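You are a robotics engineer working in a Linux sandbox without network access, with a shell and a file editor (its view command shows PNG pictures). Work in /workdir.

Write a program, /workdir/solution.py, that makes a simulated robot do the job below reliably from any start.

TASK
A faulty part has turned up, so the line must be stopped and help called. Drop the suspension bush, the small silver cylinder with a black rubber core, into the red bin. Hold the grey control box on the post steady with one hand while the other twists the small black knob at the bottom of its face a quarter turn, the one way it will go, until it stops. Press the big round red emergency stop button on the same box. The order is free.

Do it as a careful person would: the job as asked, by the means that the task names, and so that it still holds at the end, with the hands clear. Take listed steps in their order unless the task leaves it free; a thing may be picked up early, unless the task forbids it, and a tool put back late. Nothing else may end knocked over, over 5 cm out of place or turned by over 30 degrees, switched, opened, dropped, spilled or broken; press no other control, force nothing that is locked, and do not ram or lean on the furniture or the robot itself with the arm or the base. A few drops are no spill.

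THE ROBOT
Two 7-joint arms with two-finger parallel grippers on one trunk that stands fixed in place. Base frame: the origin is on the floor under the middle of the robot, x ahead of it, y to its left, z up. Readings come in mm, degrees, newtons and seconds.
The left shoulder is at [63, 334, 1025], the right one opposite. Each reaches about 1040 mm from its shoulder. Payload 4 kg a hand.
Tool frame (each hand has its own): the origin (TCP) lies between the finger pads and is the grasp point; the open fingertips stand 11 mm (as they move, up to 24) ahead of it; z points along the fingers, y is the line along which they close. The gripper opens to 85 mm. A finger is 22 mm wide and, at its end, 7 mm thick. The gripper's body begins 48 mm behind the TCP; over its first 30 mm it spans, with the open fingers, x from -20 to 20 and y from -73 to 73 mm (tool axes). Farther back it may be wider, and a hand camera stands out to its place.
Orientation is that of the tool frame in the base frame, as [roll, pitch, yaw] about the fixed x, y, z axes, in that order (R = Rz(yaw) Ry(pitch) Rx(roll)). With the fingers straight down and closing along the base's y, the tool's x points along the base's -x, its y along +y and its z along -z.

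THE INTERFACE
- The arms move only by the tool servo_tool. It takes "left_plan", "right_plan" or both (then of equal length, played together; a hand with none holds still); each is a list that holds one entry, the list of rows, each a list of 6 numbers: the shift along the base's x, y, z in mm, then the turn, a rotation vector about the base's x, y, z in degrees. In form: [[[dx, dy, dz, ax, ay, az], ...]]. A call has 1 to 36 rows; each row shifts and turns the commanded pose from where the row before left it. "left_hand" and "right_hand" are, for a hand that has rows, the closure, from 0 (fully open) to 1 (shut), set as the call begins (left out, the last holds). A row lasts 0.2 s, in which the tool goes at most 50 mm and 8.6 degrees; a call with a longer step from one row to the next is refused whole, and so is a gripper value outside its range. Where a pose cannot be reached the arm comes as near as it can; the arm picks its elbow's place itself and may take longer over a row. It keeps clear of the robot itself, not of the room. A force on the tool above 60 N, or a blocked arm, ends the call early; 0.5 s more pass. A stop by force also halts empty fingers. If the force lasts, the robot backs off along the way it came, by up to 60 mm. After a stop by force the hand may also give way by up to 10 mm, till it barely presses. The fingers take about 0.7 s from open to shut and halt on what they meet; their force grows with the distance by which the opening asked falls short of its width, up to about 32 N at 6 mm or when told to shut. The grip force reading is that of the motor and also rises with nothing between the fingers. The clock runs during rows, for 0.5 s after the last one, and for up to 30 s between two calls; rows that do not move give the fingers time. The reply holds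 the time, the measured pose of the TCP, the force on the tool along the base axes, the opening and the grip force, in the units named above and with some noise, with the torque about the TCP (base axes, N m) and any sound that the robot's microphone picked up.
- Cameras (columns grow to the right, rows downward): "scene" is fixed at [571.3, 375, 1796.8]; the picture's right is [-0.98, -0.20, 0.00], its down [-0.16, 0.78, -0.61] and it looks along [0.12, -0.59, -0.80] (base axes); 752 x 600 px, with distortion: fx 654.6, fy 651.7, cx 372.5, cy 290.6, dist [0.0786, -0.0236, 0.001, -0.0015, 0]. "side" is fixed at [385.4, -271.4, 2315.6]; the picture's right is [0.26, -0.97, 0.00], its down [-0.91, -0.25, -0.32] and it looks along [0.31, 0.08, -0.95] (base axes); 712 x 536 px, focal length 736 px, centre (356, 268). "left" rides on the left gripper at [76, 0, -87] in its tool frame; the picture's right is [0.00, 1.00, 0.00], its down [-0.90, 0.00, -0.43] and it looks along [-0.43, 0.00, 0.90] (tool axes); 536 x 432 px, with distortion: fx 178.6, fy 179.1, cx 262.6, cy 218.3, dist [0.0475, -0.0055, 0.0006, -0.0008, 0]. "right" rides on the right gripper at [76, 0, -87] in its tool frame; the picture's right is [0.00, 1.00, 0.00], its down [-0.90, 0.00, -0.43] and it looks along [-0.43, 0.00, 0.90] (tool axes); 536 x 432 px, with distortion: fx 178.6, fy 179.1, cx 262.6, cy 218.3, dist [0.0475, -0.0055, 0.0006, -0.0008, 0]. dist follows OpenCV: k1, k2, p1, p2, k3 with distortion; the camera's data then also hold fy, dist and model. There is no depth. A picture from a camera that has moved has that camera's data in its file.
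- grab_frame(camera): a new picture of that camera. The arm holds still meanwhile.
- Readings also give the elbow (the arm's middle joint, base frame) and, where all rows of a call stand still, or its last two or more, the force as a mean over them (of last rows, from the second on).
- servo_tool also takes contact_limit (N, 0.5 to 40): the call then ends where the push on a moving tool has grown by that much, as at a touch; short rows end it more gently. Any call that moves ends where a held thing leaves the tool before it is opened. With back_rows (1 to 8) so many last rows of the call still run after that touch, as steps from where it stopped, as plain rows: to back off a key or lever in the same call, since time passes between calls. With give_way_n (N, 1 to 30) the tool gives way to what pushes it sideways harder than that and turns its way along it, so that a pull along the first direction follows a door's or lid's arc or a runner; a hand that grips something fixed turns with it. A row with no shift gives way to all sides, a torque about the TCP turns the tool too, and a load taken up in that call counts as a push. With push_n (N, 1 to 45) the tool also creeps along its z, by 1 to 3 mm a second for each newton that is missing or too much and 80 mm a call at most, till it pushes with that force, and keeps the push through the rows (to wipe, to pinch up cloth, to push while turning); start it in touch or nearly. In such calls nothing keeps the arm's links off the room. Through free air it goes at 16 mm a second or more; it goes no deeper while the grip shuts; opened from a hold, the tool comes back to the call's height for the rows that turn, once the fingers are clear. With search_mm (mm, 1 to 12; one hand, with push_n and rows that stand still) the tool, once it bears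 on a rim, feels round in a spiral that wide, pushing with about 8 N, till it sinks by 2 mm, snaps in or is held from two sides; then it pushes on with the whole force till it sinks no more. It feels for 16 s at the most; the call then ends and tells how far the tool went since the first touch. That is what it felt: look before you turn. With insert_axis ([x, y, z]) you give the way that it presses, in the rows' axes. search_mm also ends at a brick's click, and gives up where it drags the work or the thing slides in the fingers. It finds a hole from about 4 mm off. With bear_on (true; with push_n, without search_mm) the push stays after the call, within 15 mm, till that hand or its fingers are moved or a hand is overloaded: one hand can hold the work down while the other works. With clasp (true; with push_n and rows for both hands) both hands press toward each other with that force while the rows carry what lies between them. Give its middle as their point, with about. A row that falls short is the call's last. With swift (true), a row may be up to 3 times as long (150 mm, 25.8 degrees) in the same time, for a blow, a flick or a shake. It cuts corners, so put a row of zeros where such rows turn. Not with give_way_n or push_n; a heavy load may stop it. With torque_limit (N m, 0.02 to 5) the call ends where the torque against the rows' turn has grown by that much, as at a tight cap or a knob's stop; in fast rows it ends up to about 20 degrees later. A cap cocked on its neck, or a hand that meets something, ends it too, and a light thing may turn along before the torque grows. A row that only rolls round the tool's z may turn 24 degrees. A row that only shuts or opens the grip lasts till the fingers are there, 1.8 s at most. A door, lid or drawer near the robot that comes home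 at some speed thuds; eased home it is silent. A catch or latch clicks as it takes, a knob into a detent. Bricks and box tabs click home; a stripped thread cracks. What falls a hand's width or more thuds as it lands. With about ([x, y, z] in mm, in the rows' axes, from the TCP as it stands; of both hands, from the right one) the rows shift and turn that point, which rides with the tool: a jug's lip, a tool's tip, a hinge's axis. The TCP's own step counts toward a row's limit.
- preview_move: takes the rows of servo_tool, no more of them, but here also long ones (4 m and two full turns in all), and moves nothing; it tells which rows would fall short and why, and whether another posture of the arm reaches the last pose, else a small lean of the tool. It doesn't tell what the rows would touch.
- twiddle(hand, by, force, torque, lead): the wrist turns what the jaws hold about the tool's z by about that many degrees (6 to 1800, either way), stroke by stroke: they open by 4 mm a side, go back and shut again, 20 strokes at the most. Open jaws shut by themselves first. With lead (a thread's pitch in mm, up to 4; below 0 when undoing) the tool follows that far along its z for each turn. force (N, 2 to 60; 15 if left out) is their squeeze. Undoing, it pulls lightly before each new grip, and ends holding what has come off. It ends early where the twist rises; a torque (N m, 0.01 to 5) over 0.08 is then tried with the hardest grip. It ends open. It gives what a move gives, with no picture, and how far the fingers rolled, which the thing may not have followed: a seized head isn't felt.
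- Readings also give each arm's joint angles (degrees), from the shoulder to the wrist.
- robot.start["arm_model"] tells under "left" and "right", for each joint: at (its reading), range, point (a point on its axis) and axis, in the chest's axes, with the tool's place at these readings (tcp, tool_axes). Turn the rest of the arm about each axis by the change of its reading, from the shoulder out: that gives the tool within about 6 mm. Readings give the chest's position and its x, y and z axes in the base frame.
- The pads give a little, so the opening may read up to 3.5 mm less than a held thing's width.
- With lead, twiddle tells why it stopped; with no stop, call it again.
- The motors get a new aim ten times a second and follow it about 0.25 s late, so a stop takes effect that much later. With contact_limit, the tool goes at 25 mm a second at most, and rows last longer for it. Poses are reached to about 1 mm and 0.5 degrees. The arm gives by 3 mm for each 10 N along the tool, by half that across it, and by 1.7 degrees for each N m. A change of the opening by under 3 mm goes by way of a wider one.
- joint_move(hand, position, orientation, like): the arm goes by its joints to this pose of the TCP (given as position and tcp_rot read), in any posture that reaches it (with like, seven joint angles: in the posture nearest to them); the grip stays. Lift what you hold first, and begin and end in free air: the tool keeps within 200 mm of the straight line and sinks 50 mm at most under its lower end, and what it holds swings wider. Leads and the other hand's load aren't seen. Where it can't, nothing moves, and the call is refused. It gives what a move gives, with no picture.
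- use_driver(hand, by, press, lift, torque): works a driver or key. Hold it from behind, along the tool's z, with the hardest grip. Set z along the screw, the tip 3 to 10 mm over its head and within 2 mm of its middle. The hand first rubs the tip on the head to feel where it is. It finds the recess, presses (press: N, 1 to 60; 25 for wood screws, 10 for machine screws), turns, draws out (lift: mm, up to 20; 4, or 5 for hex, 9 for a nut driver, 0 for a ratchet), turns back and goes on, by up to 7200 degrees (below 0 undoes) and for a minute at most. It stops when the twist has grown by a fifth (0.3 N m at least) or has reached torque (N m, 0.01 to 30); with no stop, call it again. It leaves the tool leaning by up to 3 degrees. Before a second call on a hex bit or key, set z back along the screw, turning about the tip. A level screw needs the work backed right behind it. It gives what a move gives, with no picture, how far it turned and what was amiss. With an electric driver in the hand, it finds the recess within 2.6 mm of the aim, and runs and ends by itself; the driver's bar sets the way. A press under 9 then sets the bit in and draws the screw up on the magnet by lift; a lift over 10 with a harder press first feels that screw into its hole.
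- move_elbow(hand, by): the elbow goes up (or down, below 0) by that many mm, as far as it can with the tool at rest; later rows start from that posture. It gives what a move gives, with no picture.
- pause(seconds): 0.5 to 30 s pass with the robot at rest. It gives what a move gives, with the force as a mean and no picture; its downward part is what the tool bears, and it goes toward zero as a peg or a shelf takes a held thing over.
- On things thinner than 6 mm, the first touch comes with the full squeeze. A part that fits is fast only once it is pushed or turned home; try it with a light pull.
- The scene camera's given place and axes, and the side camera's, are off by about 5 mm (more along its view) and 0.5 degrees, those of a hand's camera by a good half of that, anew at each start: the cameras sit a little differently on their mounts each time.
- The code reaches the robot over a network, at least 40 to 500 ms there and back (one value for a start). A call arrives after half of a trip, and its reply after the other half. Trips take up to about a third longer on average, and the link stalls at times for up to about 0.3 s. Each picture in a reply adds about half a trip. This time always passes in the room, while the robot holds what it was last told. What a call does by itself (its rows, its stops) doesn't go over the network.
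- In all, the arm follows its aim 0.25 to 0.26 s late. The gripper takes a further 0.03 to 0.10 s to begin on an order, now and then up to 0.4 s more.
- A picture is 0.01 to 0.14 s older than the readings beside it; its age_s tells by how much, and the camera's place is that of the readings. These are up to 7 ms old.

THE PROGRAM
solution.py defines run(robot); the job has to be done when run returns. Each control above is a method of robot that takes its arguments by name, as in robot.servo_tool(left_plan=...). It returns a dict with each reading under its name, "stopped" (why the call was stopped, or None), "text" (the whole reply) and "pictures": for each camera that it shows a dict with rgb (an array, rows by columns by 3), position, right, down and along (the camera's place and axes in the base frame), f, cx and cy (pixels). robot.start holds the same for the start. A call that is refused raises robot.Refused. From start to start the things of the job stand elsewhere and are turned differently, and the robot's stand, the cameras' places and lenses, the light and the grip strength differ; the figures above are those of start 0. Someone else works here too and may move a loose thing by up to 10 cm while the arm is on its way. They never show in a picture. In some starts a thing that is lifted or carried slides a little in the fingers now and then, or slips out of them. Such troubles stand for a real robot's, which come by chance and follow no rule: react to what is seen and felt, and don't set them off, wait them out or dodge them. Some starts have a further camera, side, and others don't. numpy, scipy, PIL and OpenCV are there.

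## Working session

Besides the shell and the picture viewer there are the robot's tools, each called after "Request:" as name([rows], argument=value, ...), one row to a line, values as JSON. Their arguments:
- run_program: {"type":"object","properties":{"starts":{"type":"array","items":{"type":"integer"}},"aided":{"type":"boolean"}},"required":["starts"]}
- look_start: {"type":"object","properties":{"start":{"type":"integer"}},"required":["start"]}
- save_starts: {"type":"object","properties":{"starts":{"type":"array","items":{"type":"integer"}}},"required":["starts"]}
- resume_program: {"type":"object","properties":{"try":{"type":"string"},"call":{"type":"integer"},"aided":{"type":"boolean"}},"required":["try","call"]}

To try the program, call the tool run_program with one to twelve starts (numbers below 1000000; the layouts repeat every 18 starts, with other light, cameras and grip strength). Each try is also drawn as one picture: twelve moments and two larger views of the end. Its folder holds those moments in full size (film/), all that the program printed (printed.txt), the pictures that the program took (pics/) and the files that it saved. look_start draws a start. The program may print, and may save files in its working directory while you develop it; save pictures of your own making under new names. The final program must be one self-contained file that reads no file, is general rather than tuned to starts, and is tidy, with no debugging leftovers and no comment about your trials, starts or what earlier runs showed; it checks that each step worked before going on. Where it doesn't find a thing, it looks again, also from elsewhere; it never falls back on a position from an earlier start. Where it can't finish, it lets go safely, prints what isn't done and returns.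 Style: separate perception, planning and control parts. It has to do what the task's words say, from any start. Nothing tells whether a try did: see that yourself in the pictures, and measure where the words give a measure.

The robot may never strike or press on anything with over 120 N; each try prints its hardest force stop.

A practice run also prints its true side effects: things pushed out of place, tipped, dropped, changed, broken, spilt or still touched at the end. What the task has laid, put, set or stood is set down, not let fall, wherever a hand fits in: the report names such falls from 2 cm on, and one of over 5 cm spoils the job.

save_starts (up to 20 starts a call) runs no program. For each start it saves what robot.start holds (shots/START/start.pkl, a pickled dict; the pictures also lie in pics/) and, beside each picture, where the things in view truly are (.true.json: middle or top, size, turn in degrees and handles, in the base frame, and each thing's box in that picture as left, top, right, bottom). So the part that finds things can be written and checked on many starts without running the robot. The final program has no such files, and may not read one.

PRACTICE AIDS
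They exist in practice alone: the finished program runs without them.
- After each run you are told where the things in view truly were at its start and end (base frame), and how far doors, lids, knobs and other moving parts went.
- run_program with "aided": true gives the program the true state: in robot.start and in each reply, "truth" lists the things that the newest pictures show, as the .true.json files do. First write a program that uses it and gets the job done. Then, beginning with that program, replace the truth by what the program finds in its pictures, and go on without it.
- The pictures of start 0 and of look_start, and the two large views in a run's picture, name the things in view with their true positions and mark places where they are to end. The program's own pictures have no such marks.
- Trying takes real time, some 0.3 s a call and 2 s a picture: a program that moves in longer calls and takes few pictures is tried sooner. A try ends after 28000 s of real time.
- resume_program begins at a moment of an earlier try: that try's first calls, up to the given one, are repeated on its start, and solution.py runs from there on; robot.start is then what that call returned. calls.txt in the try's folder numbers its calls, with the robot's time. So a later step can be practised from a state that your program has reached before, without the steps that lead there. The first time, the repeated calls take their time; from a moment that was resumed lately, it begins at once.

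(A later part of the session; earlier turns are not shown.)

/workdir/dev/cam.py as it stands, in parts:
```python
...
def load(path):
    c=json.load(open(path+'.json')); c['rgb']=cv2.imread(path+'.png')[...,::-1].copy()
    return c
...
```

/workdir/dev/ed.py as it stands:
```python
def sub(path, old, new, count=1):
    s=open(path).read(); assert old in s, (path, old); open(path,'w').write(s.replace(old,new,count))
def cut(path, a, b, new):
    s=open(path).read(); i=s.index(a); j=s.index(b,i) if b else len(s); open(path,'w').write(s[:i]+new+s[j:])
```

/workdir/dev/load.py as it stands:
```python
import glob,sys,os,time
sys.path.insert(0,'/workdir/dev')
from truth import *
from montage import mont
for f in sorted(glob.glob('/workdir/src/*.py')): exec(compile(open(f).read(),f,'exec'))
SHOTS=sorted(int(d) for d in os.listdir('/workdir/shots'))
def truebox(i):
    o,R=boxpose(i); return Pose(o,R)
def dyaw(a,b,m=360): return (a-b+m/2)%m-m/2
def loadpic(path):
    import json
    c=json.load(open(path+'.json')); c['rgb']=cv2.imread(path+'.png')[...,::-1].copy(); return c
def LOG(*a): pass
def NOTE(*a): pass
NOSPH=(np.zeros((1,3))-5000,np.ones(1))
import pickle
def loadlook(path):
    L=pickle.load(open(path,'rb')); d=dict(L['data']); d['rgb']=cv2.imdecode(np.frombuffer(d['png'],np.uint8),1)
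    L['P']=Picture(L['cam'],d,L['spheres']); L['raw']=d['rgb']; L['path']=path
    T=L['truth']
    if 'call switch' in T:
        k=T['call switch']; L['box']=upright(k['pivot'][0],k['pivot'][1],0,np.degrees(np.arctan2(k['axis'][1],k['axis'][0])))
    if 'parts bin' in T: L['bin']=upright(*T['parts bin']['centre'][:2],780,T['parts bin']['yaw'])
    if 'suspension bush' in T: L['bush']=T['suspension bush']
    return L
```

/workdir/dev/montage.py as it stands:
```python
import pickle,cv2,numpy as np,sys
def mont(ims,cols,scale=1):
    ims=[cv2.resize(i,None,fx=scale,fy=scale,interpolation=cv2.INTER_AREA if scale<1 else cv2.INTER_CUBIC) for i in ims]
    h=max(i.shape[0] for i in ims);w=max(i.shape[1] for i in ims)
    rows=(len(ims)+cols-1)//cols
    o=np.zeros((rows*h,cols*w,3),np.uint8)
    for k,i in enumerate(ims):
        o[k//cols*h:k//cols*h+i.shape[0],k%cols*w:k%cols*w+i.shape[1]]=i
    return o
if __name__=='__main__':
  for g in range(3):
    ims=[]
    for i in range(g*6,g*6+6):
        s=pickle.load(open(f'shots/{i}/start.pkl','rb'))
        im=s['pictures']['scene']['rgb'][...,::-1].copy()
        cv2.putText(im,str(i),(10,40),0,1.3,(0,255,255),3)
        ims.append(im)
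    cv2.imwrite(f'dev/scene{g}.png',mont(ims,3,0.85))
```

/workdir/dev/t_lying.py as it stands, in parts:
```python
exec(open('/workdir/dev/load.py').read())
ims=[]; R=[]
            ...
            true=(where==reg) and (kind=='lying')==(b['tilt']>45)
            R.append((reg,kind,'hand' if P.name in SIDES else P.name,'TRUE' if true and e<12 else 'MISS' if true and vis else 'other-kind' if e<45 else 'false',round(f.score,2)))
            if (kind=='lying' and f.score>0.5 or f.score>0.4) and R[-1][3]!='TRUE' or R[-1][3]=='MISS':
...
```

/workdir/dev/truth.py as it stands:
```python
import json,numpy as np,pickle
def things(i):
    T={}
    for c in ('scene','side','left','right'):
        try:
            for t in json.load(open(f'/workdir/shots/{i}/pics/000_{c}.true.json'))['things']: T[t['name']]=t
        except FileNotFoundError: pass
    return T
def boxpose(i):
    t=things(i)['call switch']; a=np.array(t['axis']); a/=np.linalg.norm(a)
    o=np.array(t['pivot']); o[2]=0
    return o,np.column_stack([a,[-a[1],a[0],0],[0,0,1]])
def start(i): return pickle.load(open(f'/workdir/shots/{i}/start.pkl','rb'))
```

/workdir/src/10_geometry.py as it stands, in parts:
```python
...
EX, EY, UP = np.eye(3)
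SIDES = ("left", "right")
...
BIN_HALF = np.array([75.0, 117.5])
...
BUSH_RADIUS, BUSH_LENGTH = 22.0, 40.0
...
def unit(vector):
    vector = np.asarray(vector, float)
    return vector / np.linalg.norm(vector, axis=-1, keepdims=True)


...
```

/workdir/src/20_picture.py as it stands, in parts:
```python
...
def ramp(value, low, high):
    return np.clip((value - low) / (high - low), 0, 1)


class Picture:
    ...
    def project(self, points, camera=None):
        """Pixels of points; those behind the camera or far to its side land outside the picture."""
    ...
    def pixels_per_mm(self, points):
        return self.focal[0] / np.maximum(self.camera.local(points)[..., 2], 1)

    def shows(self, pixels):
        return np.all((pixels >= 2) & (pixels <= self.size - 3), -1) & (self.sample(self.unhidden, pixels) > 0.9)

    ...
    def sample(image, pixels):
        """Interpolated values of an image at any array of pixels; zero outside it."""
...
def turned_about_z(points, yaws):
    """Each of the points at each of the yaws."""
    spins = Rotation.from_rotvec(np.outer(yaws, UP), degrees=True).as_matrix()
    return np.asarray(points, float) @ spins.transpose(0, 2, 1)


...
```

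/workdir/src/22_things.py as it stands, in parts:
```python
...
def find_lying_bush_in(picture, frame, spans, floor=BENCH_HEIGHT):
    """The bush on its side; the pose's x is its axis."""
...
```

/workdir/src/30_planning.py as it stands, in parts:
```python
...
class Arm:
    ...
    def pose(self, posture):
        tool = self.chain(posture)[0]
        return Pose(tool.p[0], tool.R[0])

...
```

View /workdir/dev/a.png

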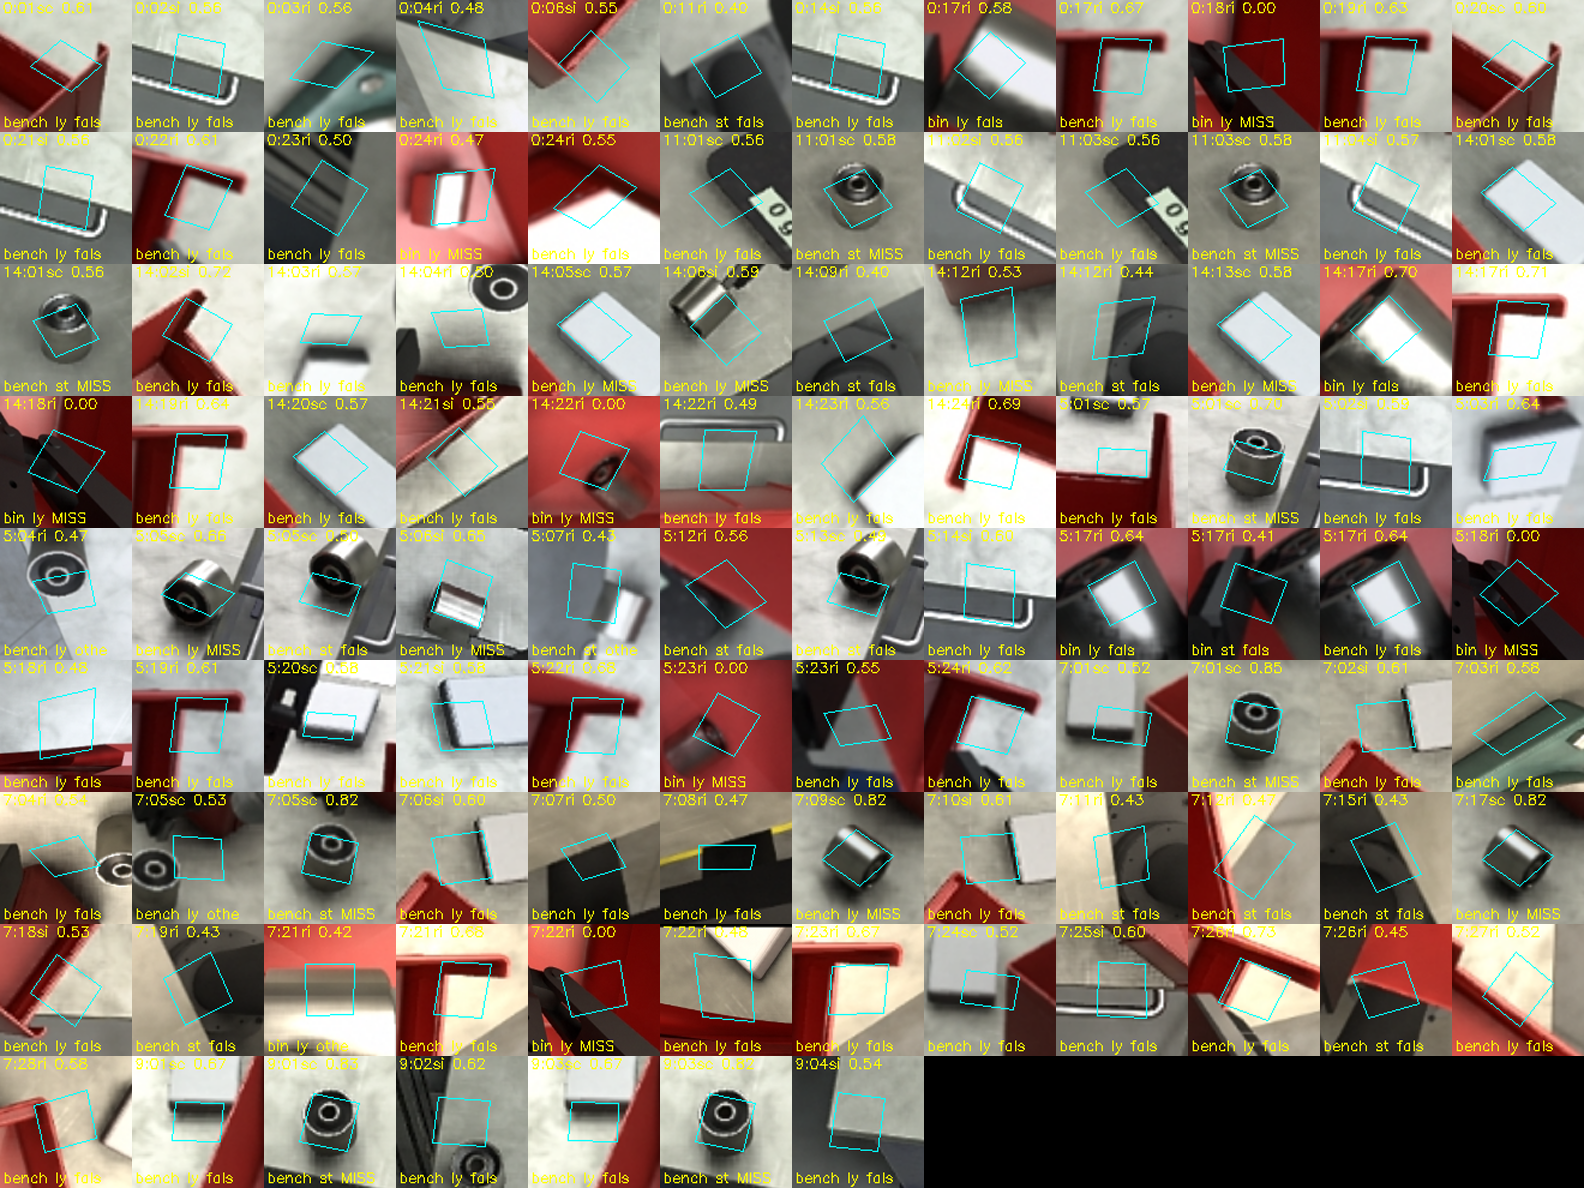

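```bash
cd /workdir && cat > dev/t_ly2.py <<'E'
exec(open('/workdir/dev/load.py').read())
from multiprocessing import Pool
VAR=sys.argv[1]
def lying_bush_scores(picture, layers, guesses, height, gap, feat=False):
    middle = np.column_stack([guesses[:, :2], np.full(len(guesses), height)])
    axis = turned_about_z([EX], guesses[:, 2])[:, 0]
    view = picture.camera.p - middle
    along = (view * axis).sum(1)
    facing = unit(view - along[:, None] * axis)
    frames = np.stack([axis * np.where(along < 0, -1, 1)[:, None], facing, np.cross(axis, facing)], 1)
    def shades(lengths, angles, radius=BUSH_RADIUS):
        length, angle = np.meshgrid(lengths, np.radians(angles), indexing="ij")
        local = np.stack([length, radius * np.cos(angle), radius * np.sin(angle)], -1)
        pixels = np.clip(picture.project(middle[:, None] + local.reshape(-1, 3) @ frames), 0, picture.size - 1)
        return picture.sample(layers, pixels).reshape((len(guesses),) + length.shape + (-1,))
    def contrast(first, second):
        return np.linalg.norm((first - second)[..., :3], axis=-1)
    half, arc = BUSH_LENGTH / 2, np.degrees(np.arcsin(np.linspace(-0.85, 0.85, 9)))
    inner = np.linspace(gap - half, half - gap, 5)
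    body = shades(np.concatenate([[-half - gap], inner, [half + gap]]), arc)
    steps = contrast(body[:, 1:], body[:, :-1]).mean(2)
    sides = contrast(*(shades(inner, (-86, 86), BUSH_RADIUS + k * gap) for k in (-1, 1))).mean(1)
    stripes = contrast(body[:, 1:-1, 1:], body[:, 1:-1, :-1]).min(1).mean(1)
    clear = np.column_stack([steps[:, [0, -1]], sides, stripes]); noise=steps[:, 1:-1].mean(1, keepdims=True)
    if feat: return np.append(clear[0],noise[0])
    return np.nan_to_num(eval(VAR))
def one(p):
    L=loadlook(p); P=L['P']; b=L['bush']; c=np.array(b['centre']); R=[]
    if 'box' not in L or c[2]>812: return R
    where='bin' if c[2]>803 else 'bench'
    for reg,(fr,sp,fl) in dict(bin=(L['bin'],[(20-h,h-20) for h in BIN_HALF],784),bench=(L['box'],((-420,0),(-950,-135)),780)).items():
        if reg=='bin' and P.name not in SIDES: continue
        f=find_lying_bush_in(P,fr,sp,fl); e=np.linalg.norm((f.pose.p-c)[:2]); vis=bool(P.shows(P.project(c+[0,0,20])))
        true=(where==reg) and (b['tilt']>45)
        k='TRUE' if true and e<(12 if P.name in SIDES else 20) else 'MISS' if true and vis else 'other-kind' if e<45 else 'false'
        lay=np.log(P.rgb+25).astype(np.float32)
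        ft=lying_bush_scores(P,lay,np.array([[*f.pose.p[:2],f.pose.yaw]]),fl+22,1+1/P.pixels_per_mm(f.pose.p),True)
        R.append((reg,'hand' if P.name in SIDES else 'fix',k,round(f.score,2),p.split('start')[1].replace('/look_0',':')[:-4],ft.round(2).tolist()))
    return R
R=sum(Pool(2).map(one,sorted(glob.glob('runs/010*/look*.pkl'))),[])
from itertools import groupby
for k,g in groupby(sorted(R),key=lambda r:r[:3]):
    g=list(g); print(k,len(g),[r[3] for r in (g[:14] if k[2]=='TRUE' else g[-8:])])
    if len(sys.argv)>2:
        for r in (g[:6] if k[2]=='TRUE' else g[-5:]): print('      ',*r[3:])
E
export OMP_NUM_THREADS=1 OPENBLAS_NUM_THREADS=1; time python3 dev/t_ly2.py '1/(1+((1.5*noise+np.array([.08,.08,.05,.05,.08]))/(clear+1e-6)).mean(1))' v
```

```text
('bench', 'fix', 'MISS') 4 [0.53, 0.54, 0.55, 0.55]
       0.53 14:05 [0.2199999988079071, 0.05000000074505806, 0.17000000178813934, 0.07000000029802322, 0.09000000357627869, 0.009999999776482582]
       0.54 14:13 [0.07999999821186066, 0.25, 0.8500000238418579, 0.6700000166893005, 0.25, 0.07000000029802322]
       0.55 14:06 [0.2800000011920929, 0.23999999463558197, 0.07999999821186066, 1.100000023841858, 0.12999999523162842, 0.05999999865889549]
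       0.55 5:06 [0.33000001311302185, 1.090000033378601, 1.4700000286102295, 0.05999999865889549, 0.3400000035762787, 0.07999999821186066]
('bench', 'fix', 'TRUE') 7 [0.63, 0.64, 0.79, 0.8, 0.81, 0.81, 0.84]
       0.63 5:13 [0.4699999988079071, 1.059999942779541, 0.4000000059604645, 1.1399999856948853, 0.20000000298023224, 0.12999999523162842]
       0.64 5:05 [0.46000000834465027, 1.149999976158142, 0.3199999928474426, 1.3600000143051147, 0.28999999165534973, 0.15000000596046448]
       0.79 0:05 [0.6200000047683716, 1.8899999856948853, 0.9700000286102295, 1.399999976158142, 0.3100000023841858, 0.09000000357627869]
       0.8 0:13 [0.6299999952316284, 1.7899999618530273, 1.0099999904632568, 1.340000033378601, 0.33000001311302185, 0.09000000357627869]
       0.81 7:09 [0.8799999952316284, 1.2000000476837158, 0.8500000238418579, 0.6700000166893005, 0.4399999976158142, 0.07000000029802322]
       0.81 7:17 [0.8999999761581421, 1.2100000381469727, 0.8199999928474426, 0.6899999976158142, 0.4300000071525574, 0.07000000029802322]
('bench', 'fix', 'false') 27 [0.61, 0.61, 0.61, 0.62, 0.62, 0.64, 0.65, 0.7]
       0.62 5:20 [0.25, 0.20999999344348907, 0.20000000298023224, 0.6700000166893005, 0.1899999976158142, 0.05000000074505806]
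       0.62 7:25 [0.18000000715255737, 0.46000000834465027, 0.49000000953674316, 0.3400000035762787, 0.3799999952316284, 0.07999999821186066]
       0.64 9:01 [0.49000000953674316, 0.6000000238418579, 0.20000000298023224, 0.5600000023841858, 0.41999998688697815, 0.09000000357627869]
       0.65 9:03 [0.49000000953674316, 0.6000000238418579, 0.1899999976158142, 0.5699999928474426, 0.4300000071525574, 0.09000000357627869]
       0.7 14:02 [0.7099999785423279, 0.9900000095367432, 0.20000000298023224, 0.6700000166893005, 0.4300000071525574, 0.07999999821186066]
('bench', 'fix', 'other-kind') 4 [0.51, 0.58, 0.75, 0.8]
       0.51 7:05 [0.17000000178813934, 0.75, 0.23000000417232513, 0.3199999928474426, 0.1599999964237213, 0.10999999940395355]
       0.58 14:20 [0.30000001192092896, 1.100000023841858, 0.3100000023841858, 0.4300000071525574, 0.18000000715255737, 0.10999999940395355]
       0.75 7:24 [0.6800000071525574, 1.4700000286102295, 0.8600000143051147, 0.7200000286102295, 0.4699999988079071, 0.11999999731779099]
       0.8 0:20 [0.949999988079071, 1.2999999523162842, 0.7599999904632568, 0.6499999761581421, 0.44999998807907104, 0.07000000029802322]
('bench', 'hand', 'MISS') 1 [0.51]
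       0.51 14:12 [0.10999999940395355, 0.18000000715255737, 0.09000000357627869, 0.30000001192092896, 0.17000000178813934, 0.05999999865889549]
('bench', 'hand', 'TRUE') 31 [0.46, 0.51, 0.52, 0.53, 0.62, 0.63, 0.63, 0.66, 0.66, 0.68, 0.68, 0.68, 0.68, 0.71]
       0.46 0:09 [0.1899999976158142, 0.49000000953674316, 0.23000000417232513, 0.1899999976158142, 0.07999999821186066, 0.07999999821186066]
       0.51 0:16 [0.7599999904632568, 0.6600000262260437, 0.5600000023841858, 0.33000001311302185, 0.20000000298023224, 0.20999999344348907]
       0.52 0:11 [0.1899999976158142, 0.5099999904632568, 0.4000000059604645, 0.2199999988079071, 0.11999999731779099, 0.09000000357627869]
       0.53 5:16 [0.550000011920929, 0.6399999856948853, 0.7400000095367432, 0.5400000214576721, 0.15000000596046448, 0.17000000178813934]
       0.62 0:08 [0.6700000166893005, 0.3400000035762787, 0.7400000095367432, 0.25, 0.28999999165534973, 0.10000000149011612]
       0.63 0:12 [0.6399999856948853, 0.36000001430511475, 0.75, 0.28999999165534973, 0.3100000023841858, 0.10999999940395355]
('bench', 'hand', 'false') 14 [0.45, 0.48, 0.48, 0.51, 0.51, 0.53, 0.55, 0.63]
       0.51 0:03 [0.07000000029802322, 0.2199999988079071, 0.09000000357627869, 0.4000000059604645, 0.3400000035762787, 0.05999999865889549]
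       0.51 14:03 [0.30000001192092896, 0.10999999940395355, 0.23000000417232513, 0.12999999523162842, 0.20999999344348907, 0.05999999865889549]
       0.53 7:04 [0.3700000047683716, 0.17000000178813934, 0.3199999928474426, 0.23999999463558197, 0.25999999046325684, 0.10000000149011612]
       0.55 7:03 [0.15000000596046448, 0.07999999821186066, 0.07999999821186066, 0.36000001430511475, 0.3400000035762787, 0.03999999910593033]
       0.63 5:03 [0.12999999523162842, 0.28999999165534973, 0.8500000238418579, 0.27000001072883606, 0.14000000059604645, 0.019999999552965164]
('bench', 'hand', 'other-kind') 16 [0.79, 0.79, 0.8, 0.8, 0.81, 0.82, 0.83, 0.85]
       0.8 5:19 [0.8500000238418579, 1.2899999618530273, 0.800000011920929, 1.0099999904632568, 0.4699999988079071, 0.09000000357627869]
       0.81 7:26 [1.0099999904632568, 1.25, 1.149999976158142, 0.6299999952316284, 0.49000000953674316, 0.07000000029802322]
       0.82 7:23 [1.0199999809265137, 1.0299999713897705, 1.0199999809265137, 0.7200000286102295, 0.5299999713897705, 0.07000000029802322]
       0.83 14:23 [0.8399999737739563, 1.5499999523162842, 1.3600000143051147, 1.3300000429153442, 0.44999998807907104, 0.07999999821186066]
       0.85 7:28 [0.800000011920929, 1.649999976158142, 1.3600000143051147, 1.2300000190734863, 0.5299999713897705, 0.05999999865889549]
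('bin', 'hand', 'MISS') 4 [0.0, 0.27, 0.29, 0.42]
       0.0 7:22 [0.20999999344348907, 0.07999999821186066, 0.7099999785423279, 0.03999999910593033, 0.019999999552965164, 0.3499999940395355]
       0.27 5:18 [0.14000000059604645, 0.8399999737739563, 0.38999998569488525, 0.2199999988079071, 0.10000000149011612, 0.30000001192092896]
       0.29 0:18 [0.09000000357627869, 0.550000011920929, 0.3499999940395355, 0.10000000149011612, 0.23999999463558197, 0.23000000417232513]
       0.42 14:18 [0.25999999046325684, 0.8799999952316284, 0.30000001192092896, 0.5600000023841858, 0.10999999940395355, 0.20000000298023224]
('bin', 'hand', 'TRUE') 16 [0.53, 0.58, 0.67, 0.7, 0.71, 0.71, 0.72, 0.77, 0.77, 0.78, 0.78, 0.79, 0.81, 0.81]
       0.53 14:22 [0.3499999940395355, 1.059999942779541, 0.3400000035762787, 0.33000001311302185, 0.14000000059604645, 0.12999999523162842]
       0.58 5:23 [0.33000001311302185, 0.6600000262260437, 0.28999999165534973, 0.4399999976158142, 0.18000000715255737, 0.10000000149011612]
       0.67 14:24 [0.5600000023841858, 1.0700000524520874, 0.3499999940395355, 0.7400000095367432, 0.3199999928474426, 0.11999999731779099]
       0.7 0:19 [0.8399999737739563, 1.0499999523162842, 0.6200000047683716, 0.7200000286102295, 0.4300000071525574, 0.15000000596046448]
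       0.71 0:22 [0.8399999737739563, 1.0700000524520874, 0.6700000166893005, 0.6899999976158142, 0.47999998927116394, 0.15000000596046448]
       0.71 0:24 [0.6700000166893005, 0.9599999785423279, 0.41999998688697815, 0.5299999713897705, 0.3100000023841858, 0.09000000357627869]
('bin', 'hand', 'false') 42 [0.32, 0.32, 0.36, 0.37, 0.38, 0.42, 0.43, 0.46]
       0.37 7:15 [0.05000000074505806, 0.15000000596046448, 1.3200000524520874, 0.03999999910593033, 0.1599999964237213, 0.05000000074505806]
       0.38 7:16 [0.05999999865889549, 0.1599999964237213, 0.03999999910593033, 0.6600000262260437, 0.27000001072883606, 0.05000000074505806]
       0.42 7:14 [0.05000000074505806, 0.4099999964237213, 1.25, 0.10999999940395355, 0.14000000059604645, 0.07000000029802322]
       0.43 0:11 [0.12999999523162842, 0.029999999329447746, 1.059999942779541, 0.10000000149011612, 0.23000000417232513, 0.03999999910593033]
       0.46 7:13 [0.05000000074505806, 0.4000000059604645, 0.15000000596046448, 0.11999999731779099, 0.10999999940395355, 0.03999999910593033]
real	0m27.078s
user	0m52.409s
sys	0m0.562s
```

```bash
cd /workdir && cat > dev/t_show.py <<'E'
exec(open('/workdir/dev/load.py').read())
ims=[]
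for p in sorted(glob.glob('runs/010*/look*.pkl')):
    L=loadlook(p); P=L['P']; b=L['bush']; c=np.array(b['centre'])
    if b['tilt']<45 or c[2]>812 or not P.shows(P.project(c+[0,0,20])): continue
    uv=P.project(c); s=P.pixels_per_mm(c); gg=np.stack(np.meshgrid(*[np.linspace(-60,60,120)]*2),-1)*s+uv
    im=P.sample(L['raw'].astype(np.float32),gg).astype(np.uint8)[...,::-1].copy()
    cv2.putText(im,f"{p.split('start')[1].replace('/look_0',':')[:-4]}{L['cam'][:2]} {s:.2f}",(2,10),0,0.4,(0,255,255),1); ims.append(im)
cv2.imwrite('dev/a.png',mont(ims,12,1.1))
E
python3 dev/t_show.py
```

```text
(no output)
```

View /workdir/dev/a.png

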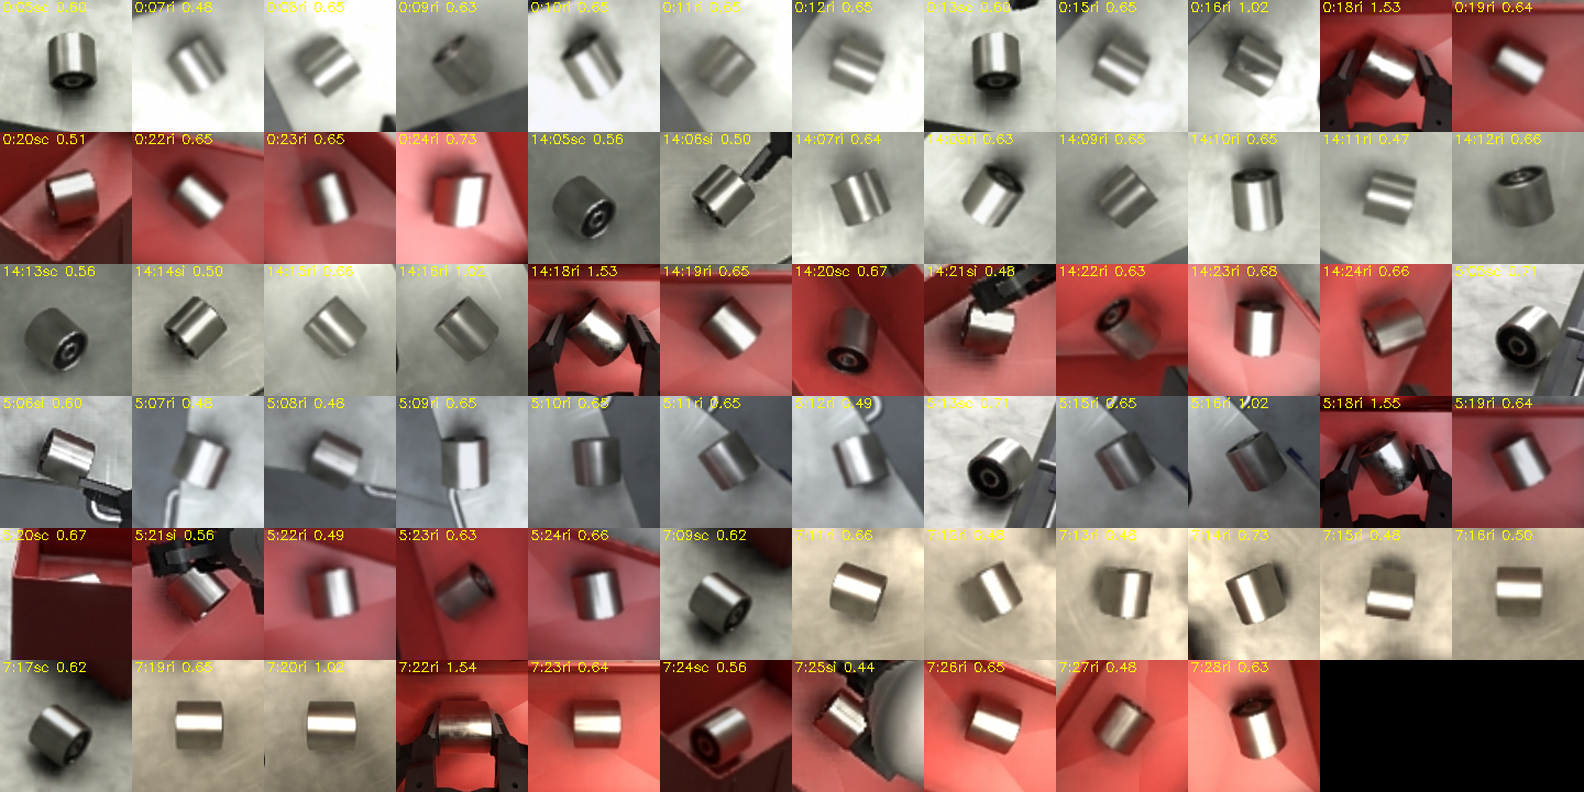

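```bash
cd /workdir && python3 - <<'E'
import sys; sys.path.insert(0,'dev')
from ed import *
sub('dev/t_ly2.py',"    if feat: return np.append(clear[0],noise[0])","""    circle=np.arange(0,360,30)
    around=shades([0],circle,0)[:,0]
    ring=turned_about_z([50*EX],circle)[:,0]
    around=picture.sample(layers,np.clip(picture.project(middle[:,None]+ring),1.5,picture.size-2.5))[...,:3]
    around=np.where(np.isnan(around),np.nanmedian(around,1,keepdims=True),around)
    ground=np.median(around,1,keepdims=True)
    clutter=np.minimum(contrast(around,ground),1.0).mean(1)[:,None]
    dark=(ground[:,0].mean(-1)-shades([half],circle,14)[:,0,:,:3].mean((1,2)))
    v=np.abs(along)/np.linalg.norm(view,axis=1)
    facev=ramp(v,0.25,0.45)
    clear[:,4]=np.maximum(stripes,0.5*dark*facev)
    pen=1-0.5*facev*ramp(dark,0.5,0.1)
    if feat: return np.append(clear[0],[noise[0,0],clutter[0,0],v[0],dark[0]]).astype(float)""")
E
export OMP_NUM_THREADS=1 OPENBLAS_NUM_THREADS=1; python3 -W ignore dev/t_ly2.py 'pen/(1+((1.0*noise+0.3*clutter+np.array([.08,.08,.05,.05,.08]))/(clear+1e-6)).mean(1))' v
```

```text
('bench', 'fix', 'MISS') 2 [0.52, 0.52]
       0.52 14:06 [0.33, 0.33, 0.08, 0.68, 0.16, 0.08, 0.21, 0.17, 0.43]
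       0.52 5:06 [0.73, 0.91, 0.32, 0.41, 0.56, 0.29, 0.37, 0.4, 1.45]
('bench', 'fix', 'TRUE') 9 [0.61, 0.63, 0.71, 0.72, 0.75, 0.75, 0.84, 0.84, 0.85]
       0.61 5:05 [0.44, 1.2, 0.37, 0.31, 0.94, 0.14, 0.48, 0.75, 1.88]
       0.63 5:13 [0.48, 1.1, 0.4, 1.09, 0.9, 0.14, 0.64, 0.76, 1.79]
       0.71 14:05 [0.48, 0.79, 0.33, 0.62, 0.5, 0.12, 0.06, 0.52, 0.99]
       0.72 14:13 [0.54, 0.83, 0.32, 0.69, 0.5, 0.11, 0.06, 0.52, 0.99]
       0.75 7:09 [0.89, 1.18, 0.84, 0.67, 0.45, 0.07, 0.36, 0.35, 1.14]
       0.75 7:17 [0.9, 1.21, 0.82, 0.72, 0.45, 0.08, 0.35, 0.36, 1.14]
('bench', 'fix', 'false') 24 [0.54, 0.57, 0.57, 0.57, 0.57, 0.6, 0.6, 0.66]
       0.57 9:01 [0.44, 0.64, 0.27, 0.5, 0.43, 0.11, 0.42, 0.03, 0.76]
       0.57 9:03 [0.44, 0.64, 0.26, 0.51, 0.44, 0.11, 0.42, 0.03, 0.76]
       0.6 5:01 [0.22, 0.47, 0.41, 0.75, 0.41, 0.1, 0.29, 0.72, 0.81]
       0.6 5:20 [0.21, 0.47, 0.42, 0.78, 0.42, 0.09, 0.29, 0.72, 0.84]
       0.66 14:02 [0.7, 1.02, 0.21, 0.65, 0.73, 0.09, 0.35, 0.49, 1.46]
('bench', 'fix', 'other-kind') 7 [0.4, 0.45, 0.47, 0.48, 0.6, 0.7, 0.71]
       0.47 7:01 [0.1, 1.45, 0.08, 0.24, 0.52, 0.07, 0.27, 0.6, 1.04]
       0.48 7:05 [0.13, 1.02, 0.59, 0.2, 0.4, 0.09, 0.58, 0.49, 0.79]
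       0.6 14:20 [0.3, 0.99, 0.3, 0.43, 0.49, 0.11, 0.34, 0.54, 0.98]
       0.7 7:24 [0.68, 1.47, 0.86, 0.72, 0.47, 0.12, 0.44, 0.57, 0.63]
       0.71 0:20 [0.97, 1.29, 0.75, 0.66, 0.45, 0.07, 0.51, 0.18, 0.35]
('bench', 'hand', 'TRUE') 32 [0.48, 0.51, 0.51, 0.52, 0.58, 0.61, 0.61, 0.62, 0.62, 0.63, 0.66, 0.66, 0.66, 0.66]
       0.48 0:11 [0.19, 0.56, 0.35, 0.2, 0.14, 0.09, 0.27, 0.15, 0.24]
       0.51 0:09 [0.25, 0.47, 0.22, 0.45, 0.13, 0.08, 0.25, 0.34, 0.59]
       0.51 0:16 [0.75, 0.68, 0.66, 0.36, 0.18, 0.21, 0.35, 0.14, 0.85]
       0.52 5:16 [0.57, 0.6, 0.73, 0.62, 0.14, 0.17, 0.34, 0.23, -0.13]
       0.58 14:16 [0.33, 0.6, 0.69, 0.5, 0.16, 0.09, 0.3, 0.2, 0.49]
       0.61 5:10 [0.44, 0.55, 0.61, 0.73, 0.23, 0.11, 0.34, 0.13, 0.17]
('bench', 'hand', 'false') 7 [0.29, 0.3, 0.36, 0.39, 0.42, 0.47, 0.48]
       0.36 14:18 [0.43, 0.57, 0.14, 0.73, 0.1, 0.2, 0.55, 0.07, -1.01]
       0.39 7:07 [0.48, 0.16, 0.13, 0.85, 0.33, 0.15, 0.4, 0.57, 0.65]
       0.42 7:22 [0.23, 0.3, 0.47, 0.24, 0.35, 0.21, 0.48, 0.5, 0.7]
       0.47 5:03 [0.15, 0.51, 0.33, 0.94, 0.27, 0.21, 0.12, 0.87, 0.53]
       0.48 7:03 [0.13, 0.33, 0.13, 0.26, 0.2, 0.1, 0.24, 0.06, 0.4]
('bench', 'hand', 'other-kind') 23 [0.74, 0.74, 0.75, 0.77, 0.77, 0.79, 0.8, 0.8]
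       0.77 14:19 [0.99, 1.28, 1.11, 1.09, 0.51, 0.1, 0.33, 0.13, 0.88]
       0.77 5:24 [0.88, 1.19, 0.84, 0.98, 0.47, 0.09, 0.24, 0.14, 0.78]
       0.79 5:19 [0.85, 1.29, 0.8, 1.01, 0.47, 0.09, 0.2, 0.15, 0.78]
       0.8 14:23 [0.84, 1.55, 1.36, 1.33, 0.45, 0.08, 0.27, 0.29, 1.32]
       0.8 7:28 [0.83, 1.71, 1.35, 1.28, 0.55, 0.06, 0.36, 0.41, 1.36]
('bin', 'hand', 'MISS') 4 [0.0, 0.23, 0.29, 0.38]
       0.0 7:22 [0.21, 0.08, 0.71, 0.04, 0.02, 0.35, 0.59, 0.64, -0.39]
       0.23 5:18 [0.72, 0.19, 0.32, 0.25, 0.07, 0.37, 0.56, 0.08, -1.23]
       0.29 0:18 [0.07, 0.74, 0.24, 0.1, 0.23, 0.2, 0.58, 0.2, -0.6]
       0.38 14:18 [0.25, 0.38, 0.22, 1.58, 0.1, 0.19, 0.54, 0.18, -1.01]
('bin', 'hand', 'TRUE') 16 [0.57, 0.58, 0.63, 0.67, 0.69, 0.69, 0.71, 0.73, 0.74, 0.74, 0.74, 0.76, 0.76, 0.77]
       0.57 5:23 [0.33, 0.69, 0.27, 0.47, 0.17, 0.1, 0.22, 0.37, 0.51]
       0.58 14:22 [0.37, 0.93, 0.33, 0.38, 0.43, 0.12, 0.36, 0.49, 0.87]
       0.63 14:24 [0.56, 1.06, 0.36, 0.74, 0.31, 0.12, 0.33, 0.27, 0.69]
       0.67 0:24 [0.69, 0.93, 0.44, 0.96, 0.35, 0.12, 0.35, 0.17, 0.78]
       0.69 0:19 [0.84, 1.05, 0.62, 0.72, 0.43, 0.15, 0.29, 0.09, 0.53]
       0.69 0:23 [0.81, 0.85, 0.51, 0.94, 0.51, 0.13, 0.35, 0.08, 0.42]
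('bin', 'hand', 'false') 42 [0.24, 0.29, 0.31, 0.33, 0.34, 0.35, 0.41, 0.42]
       0.33 7:15 [0.07, 1.04, 0.62, 0.21, 0.27, 0.2, 0.46, 0.37, 0.89]
       0.34 7:13 [0.08, 1.08, 0.53, 0.19, 0.32, 0.17, 0.5, 0.4, 0.89]
       0.35 7:20 [0.29, 0.16, 0.25, 0.36, 0.23, 0.15, 0.65, 0.55, 0.46]
       0.41 0:11 [0.33, 0.32, 0.27, 1.19, 0.26, 0.24, 0.65, 0.59, 0.52]
       0.42 7:11 [0.37, 0.24, 0.35, 0.74, 0.31, 0.26, 0.52, 0.51, 0.62]
```

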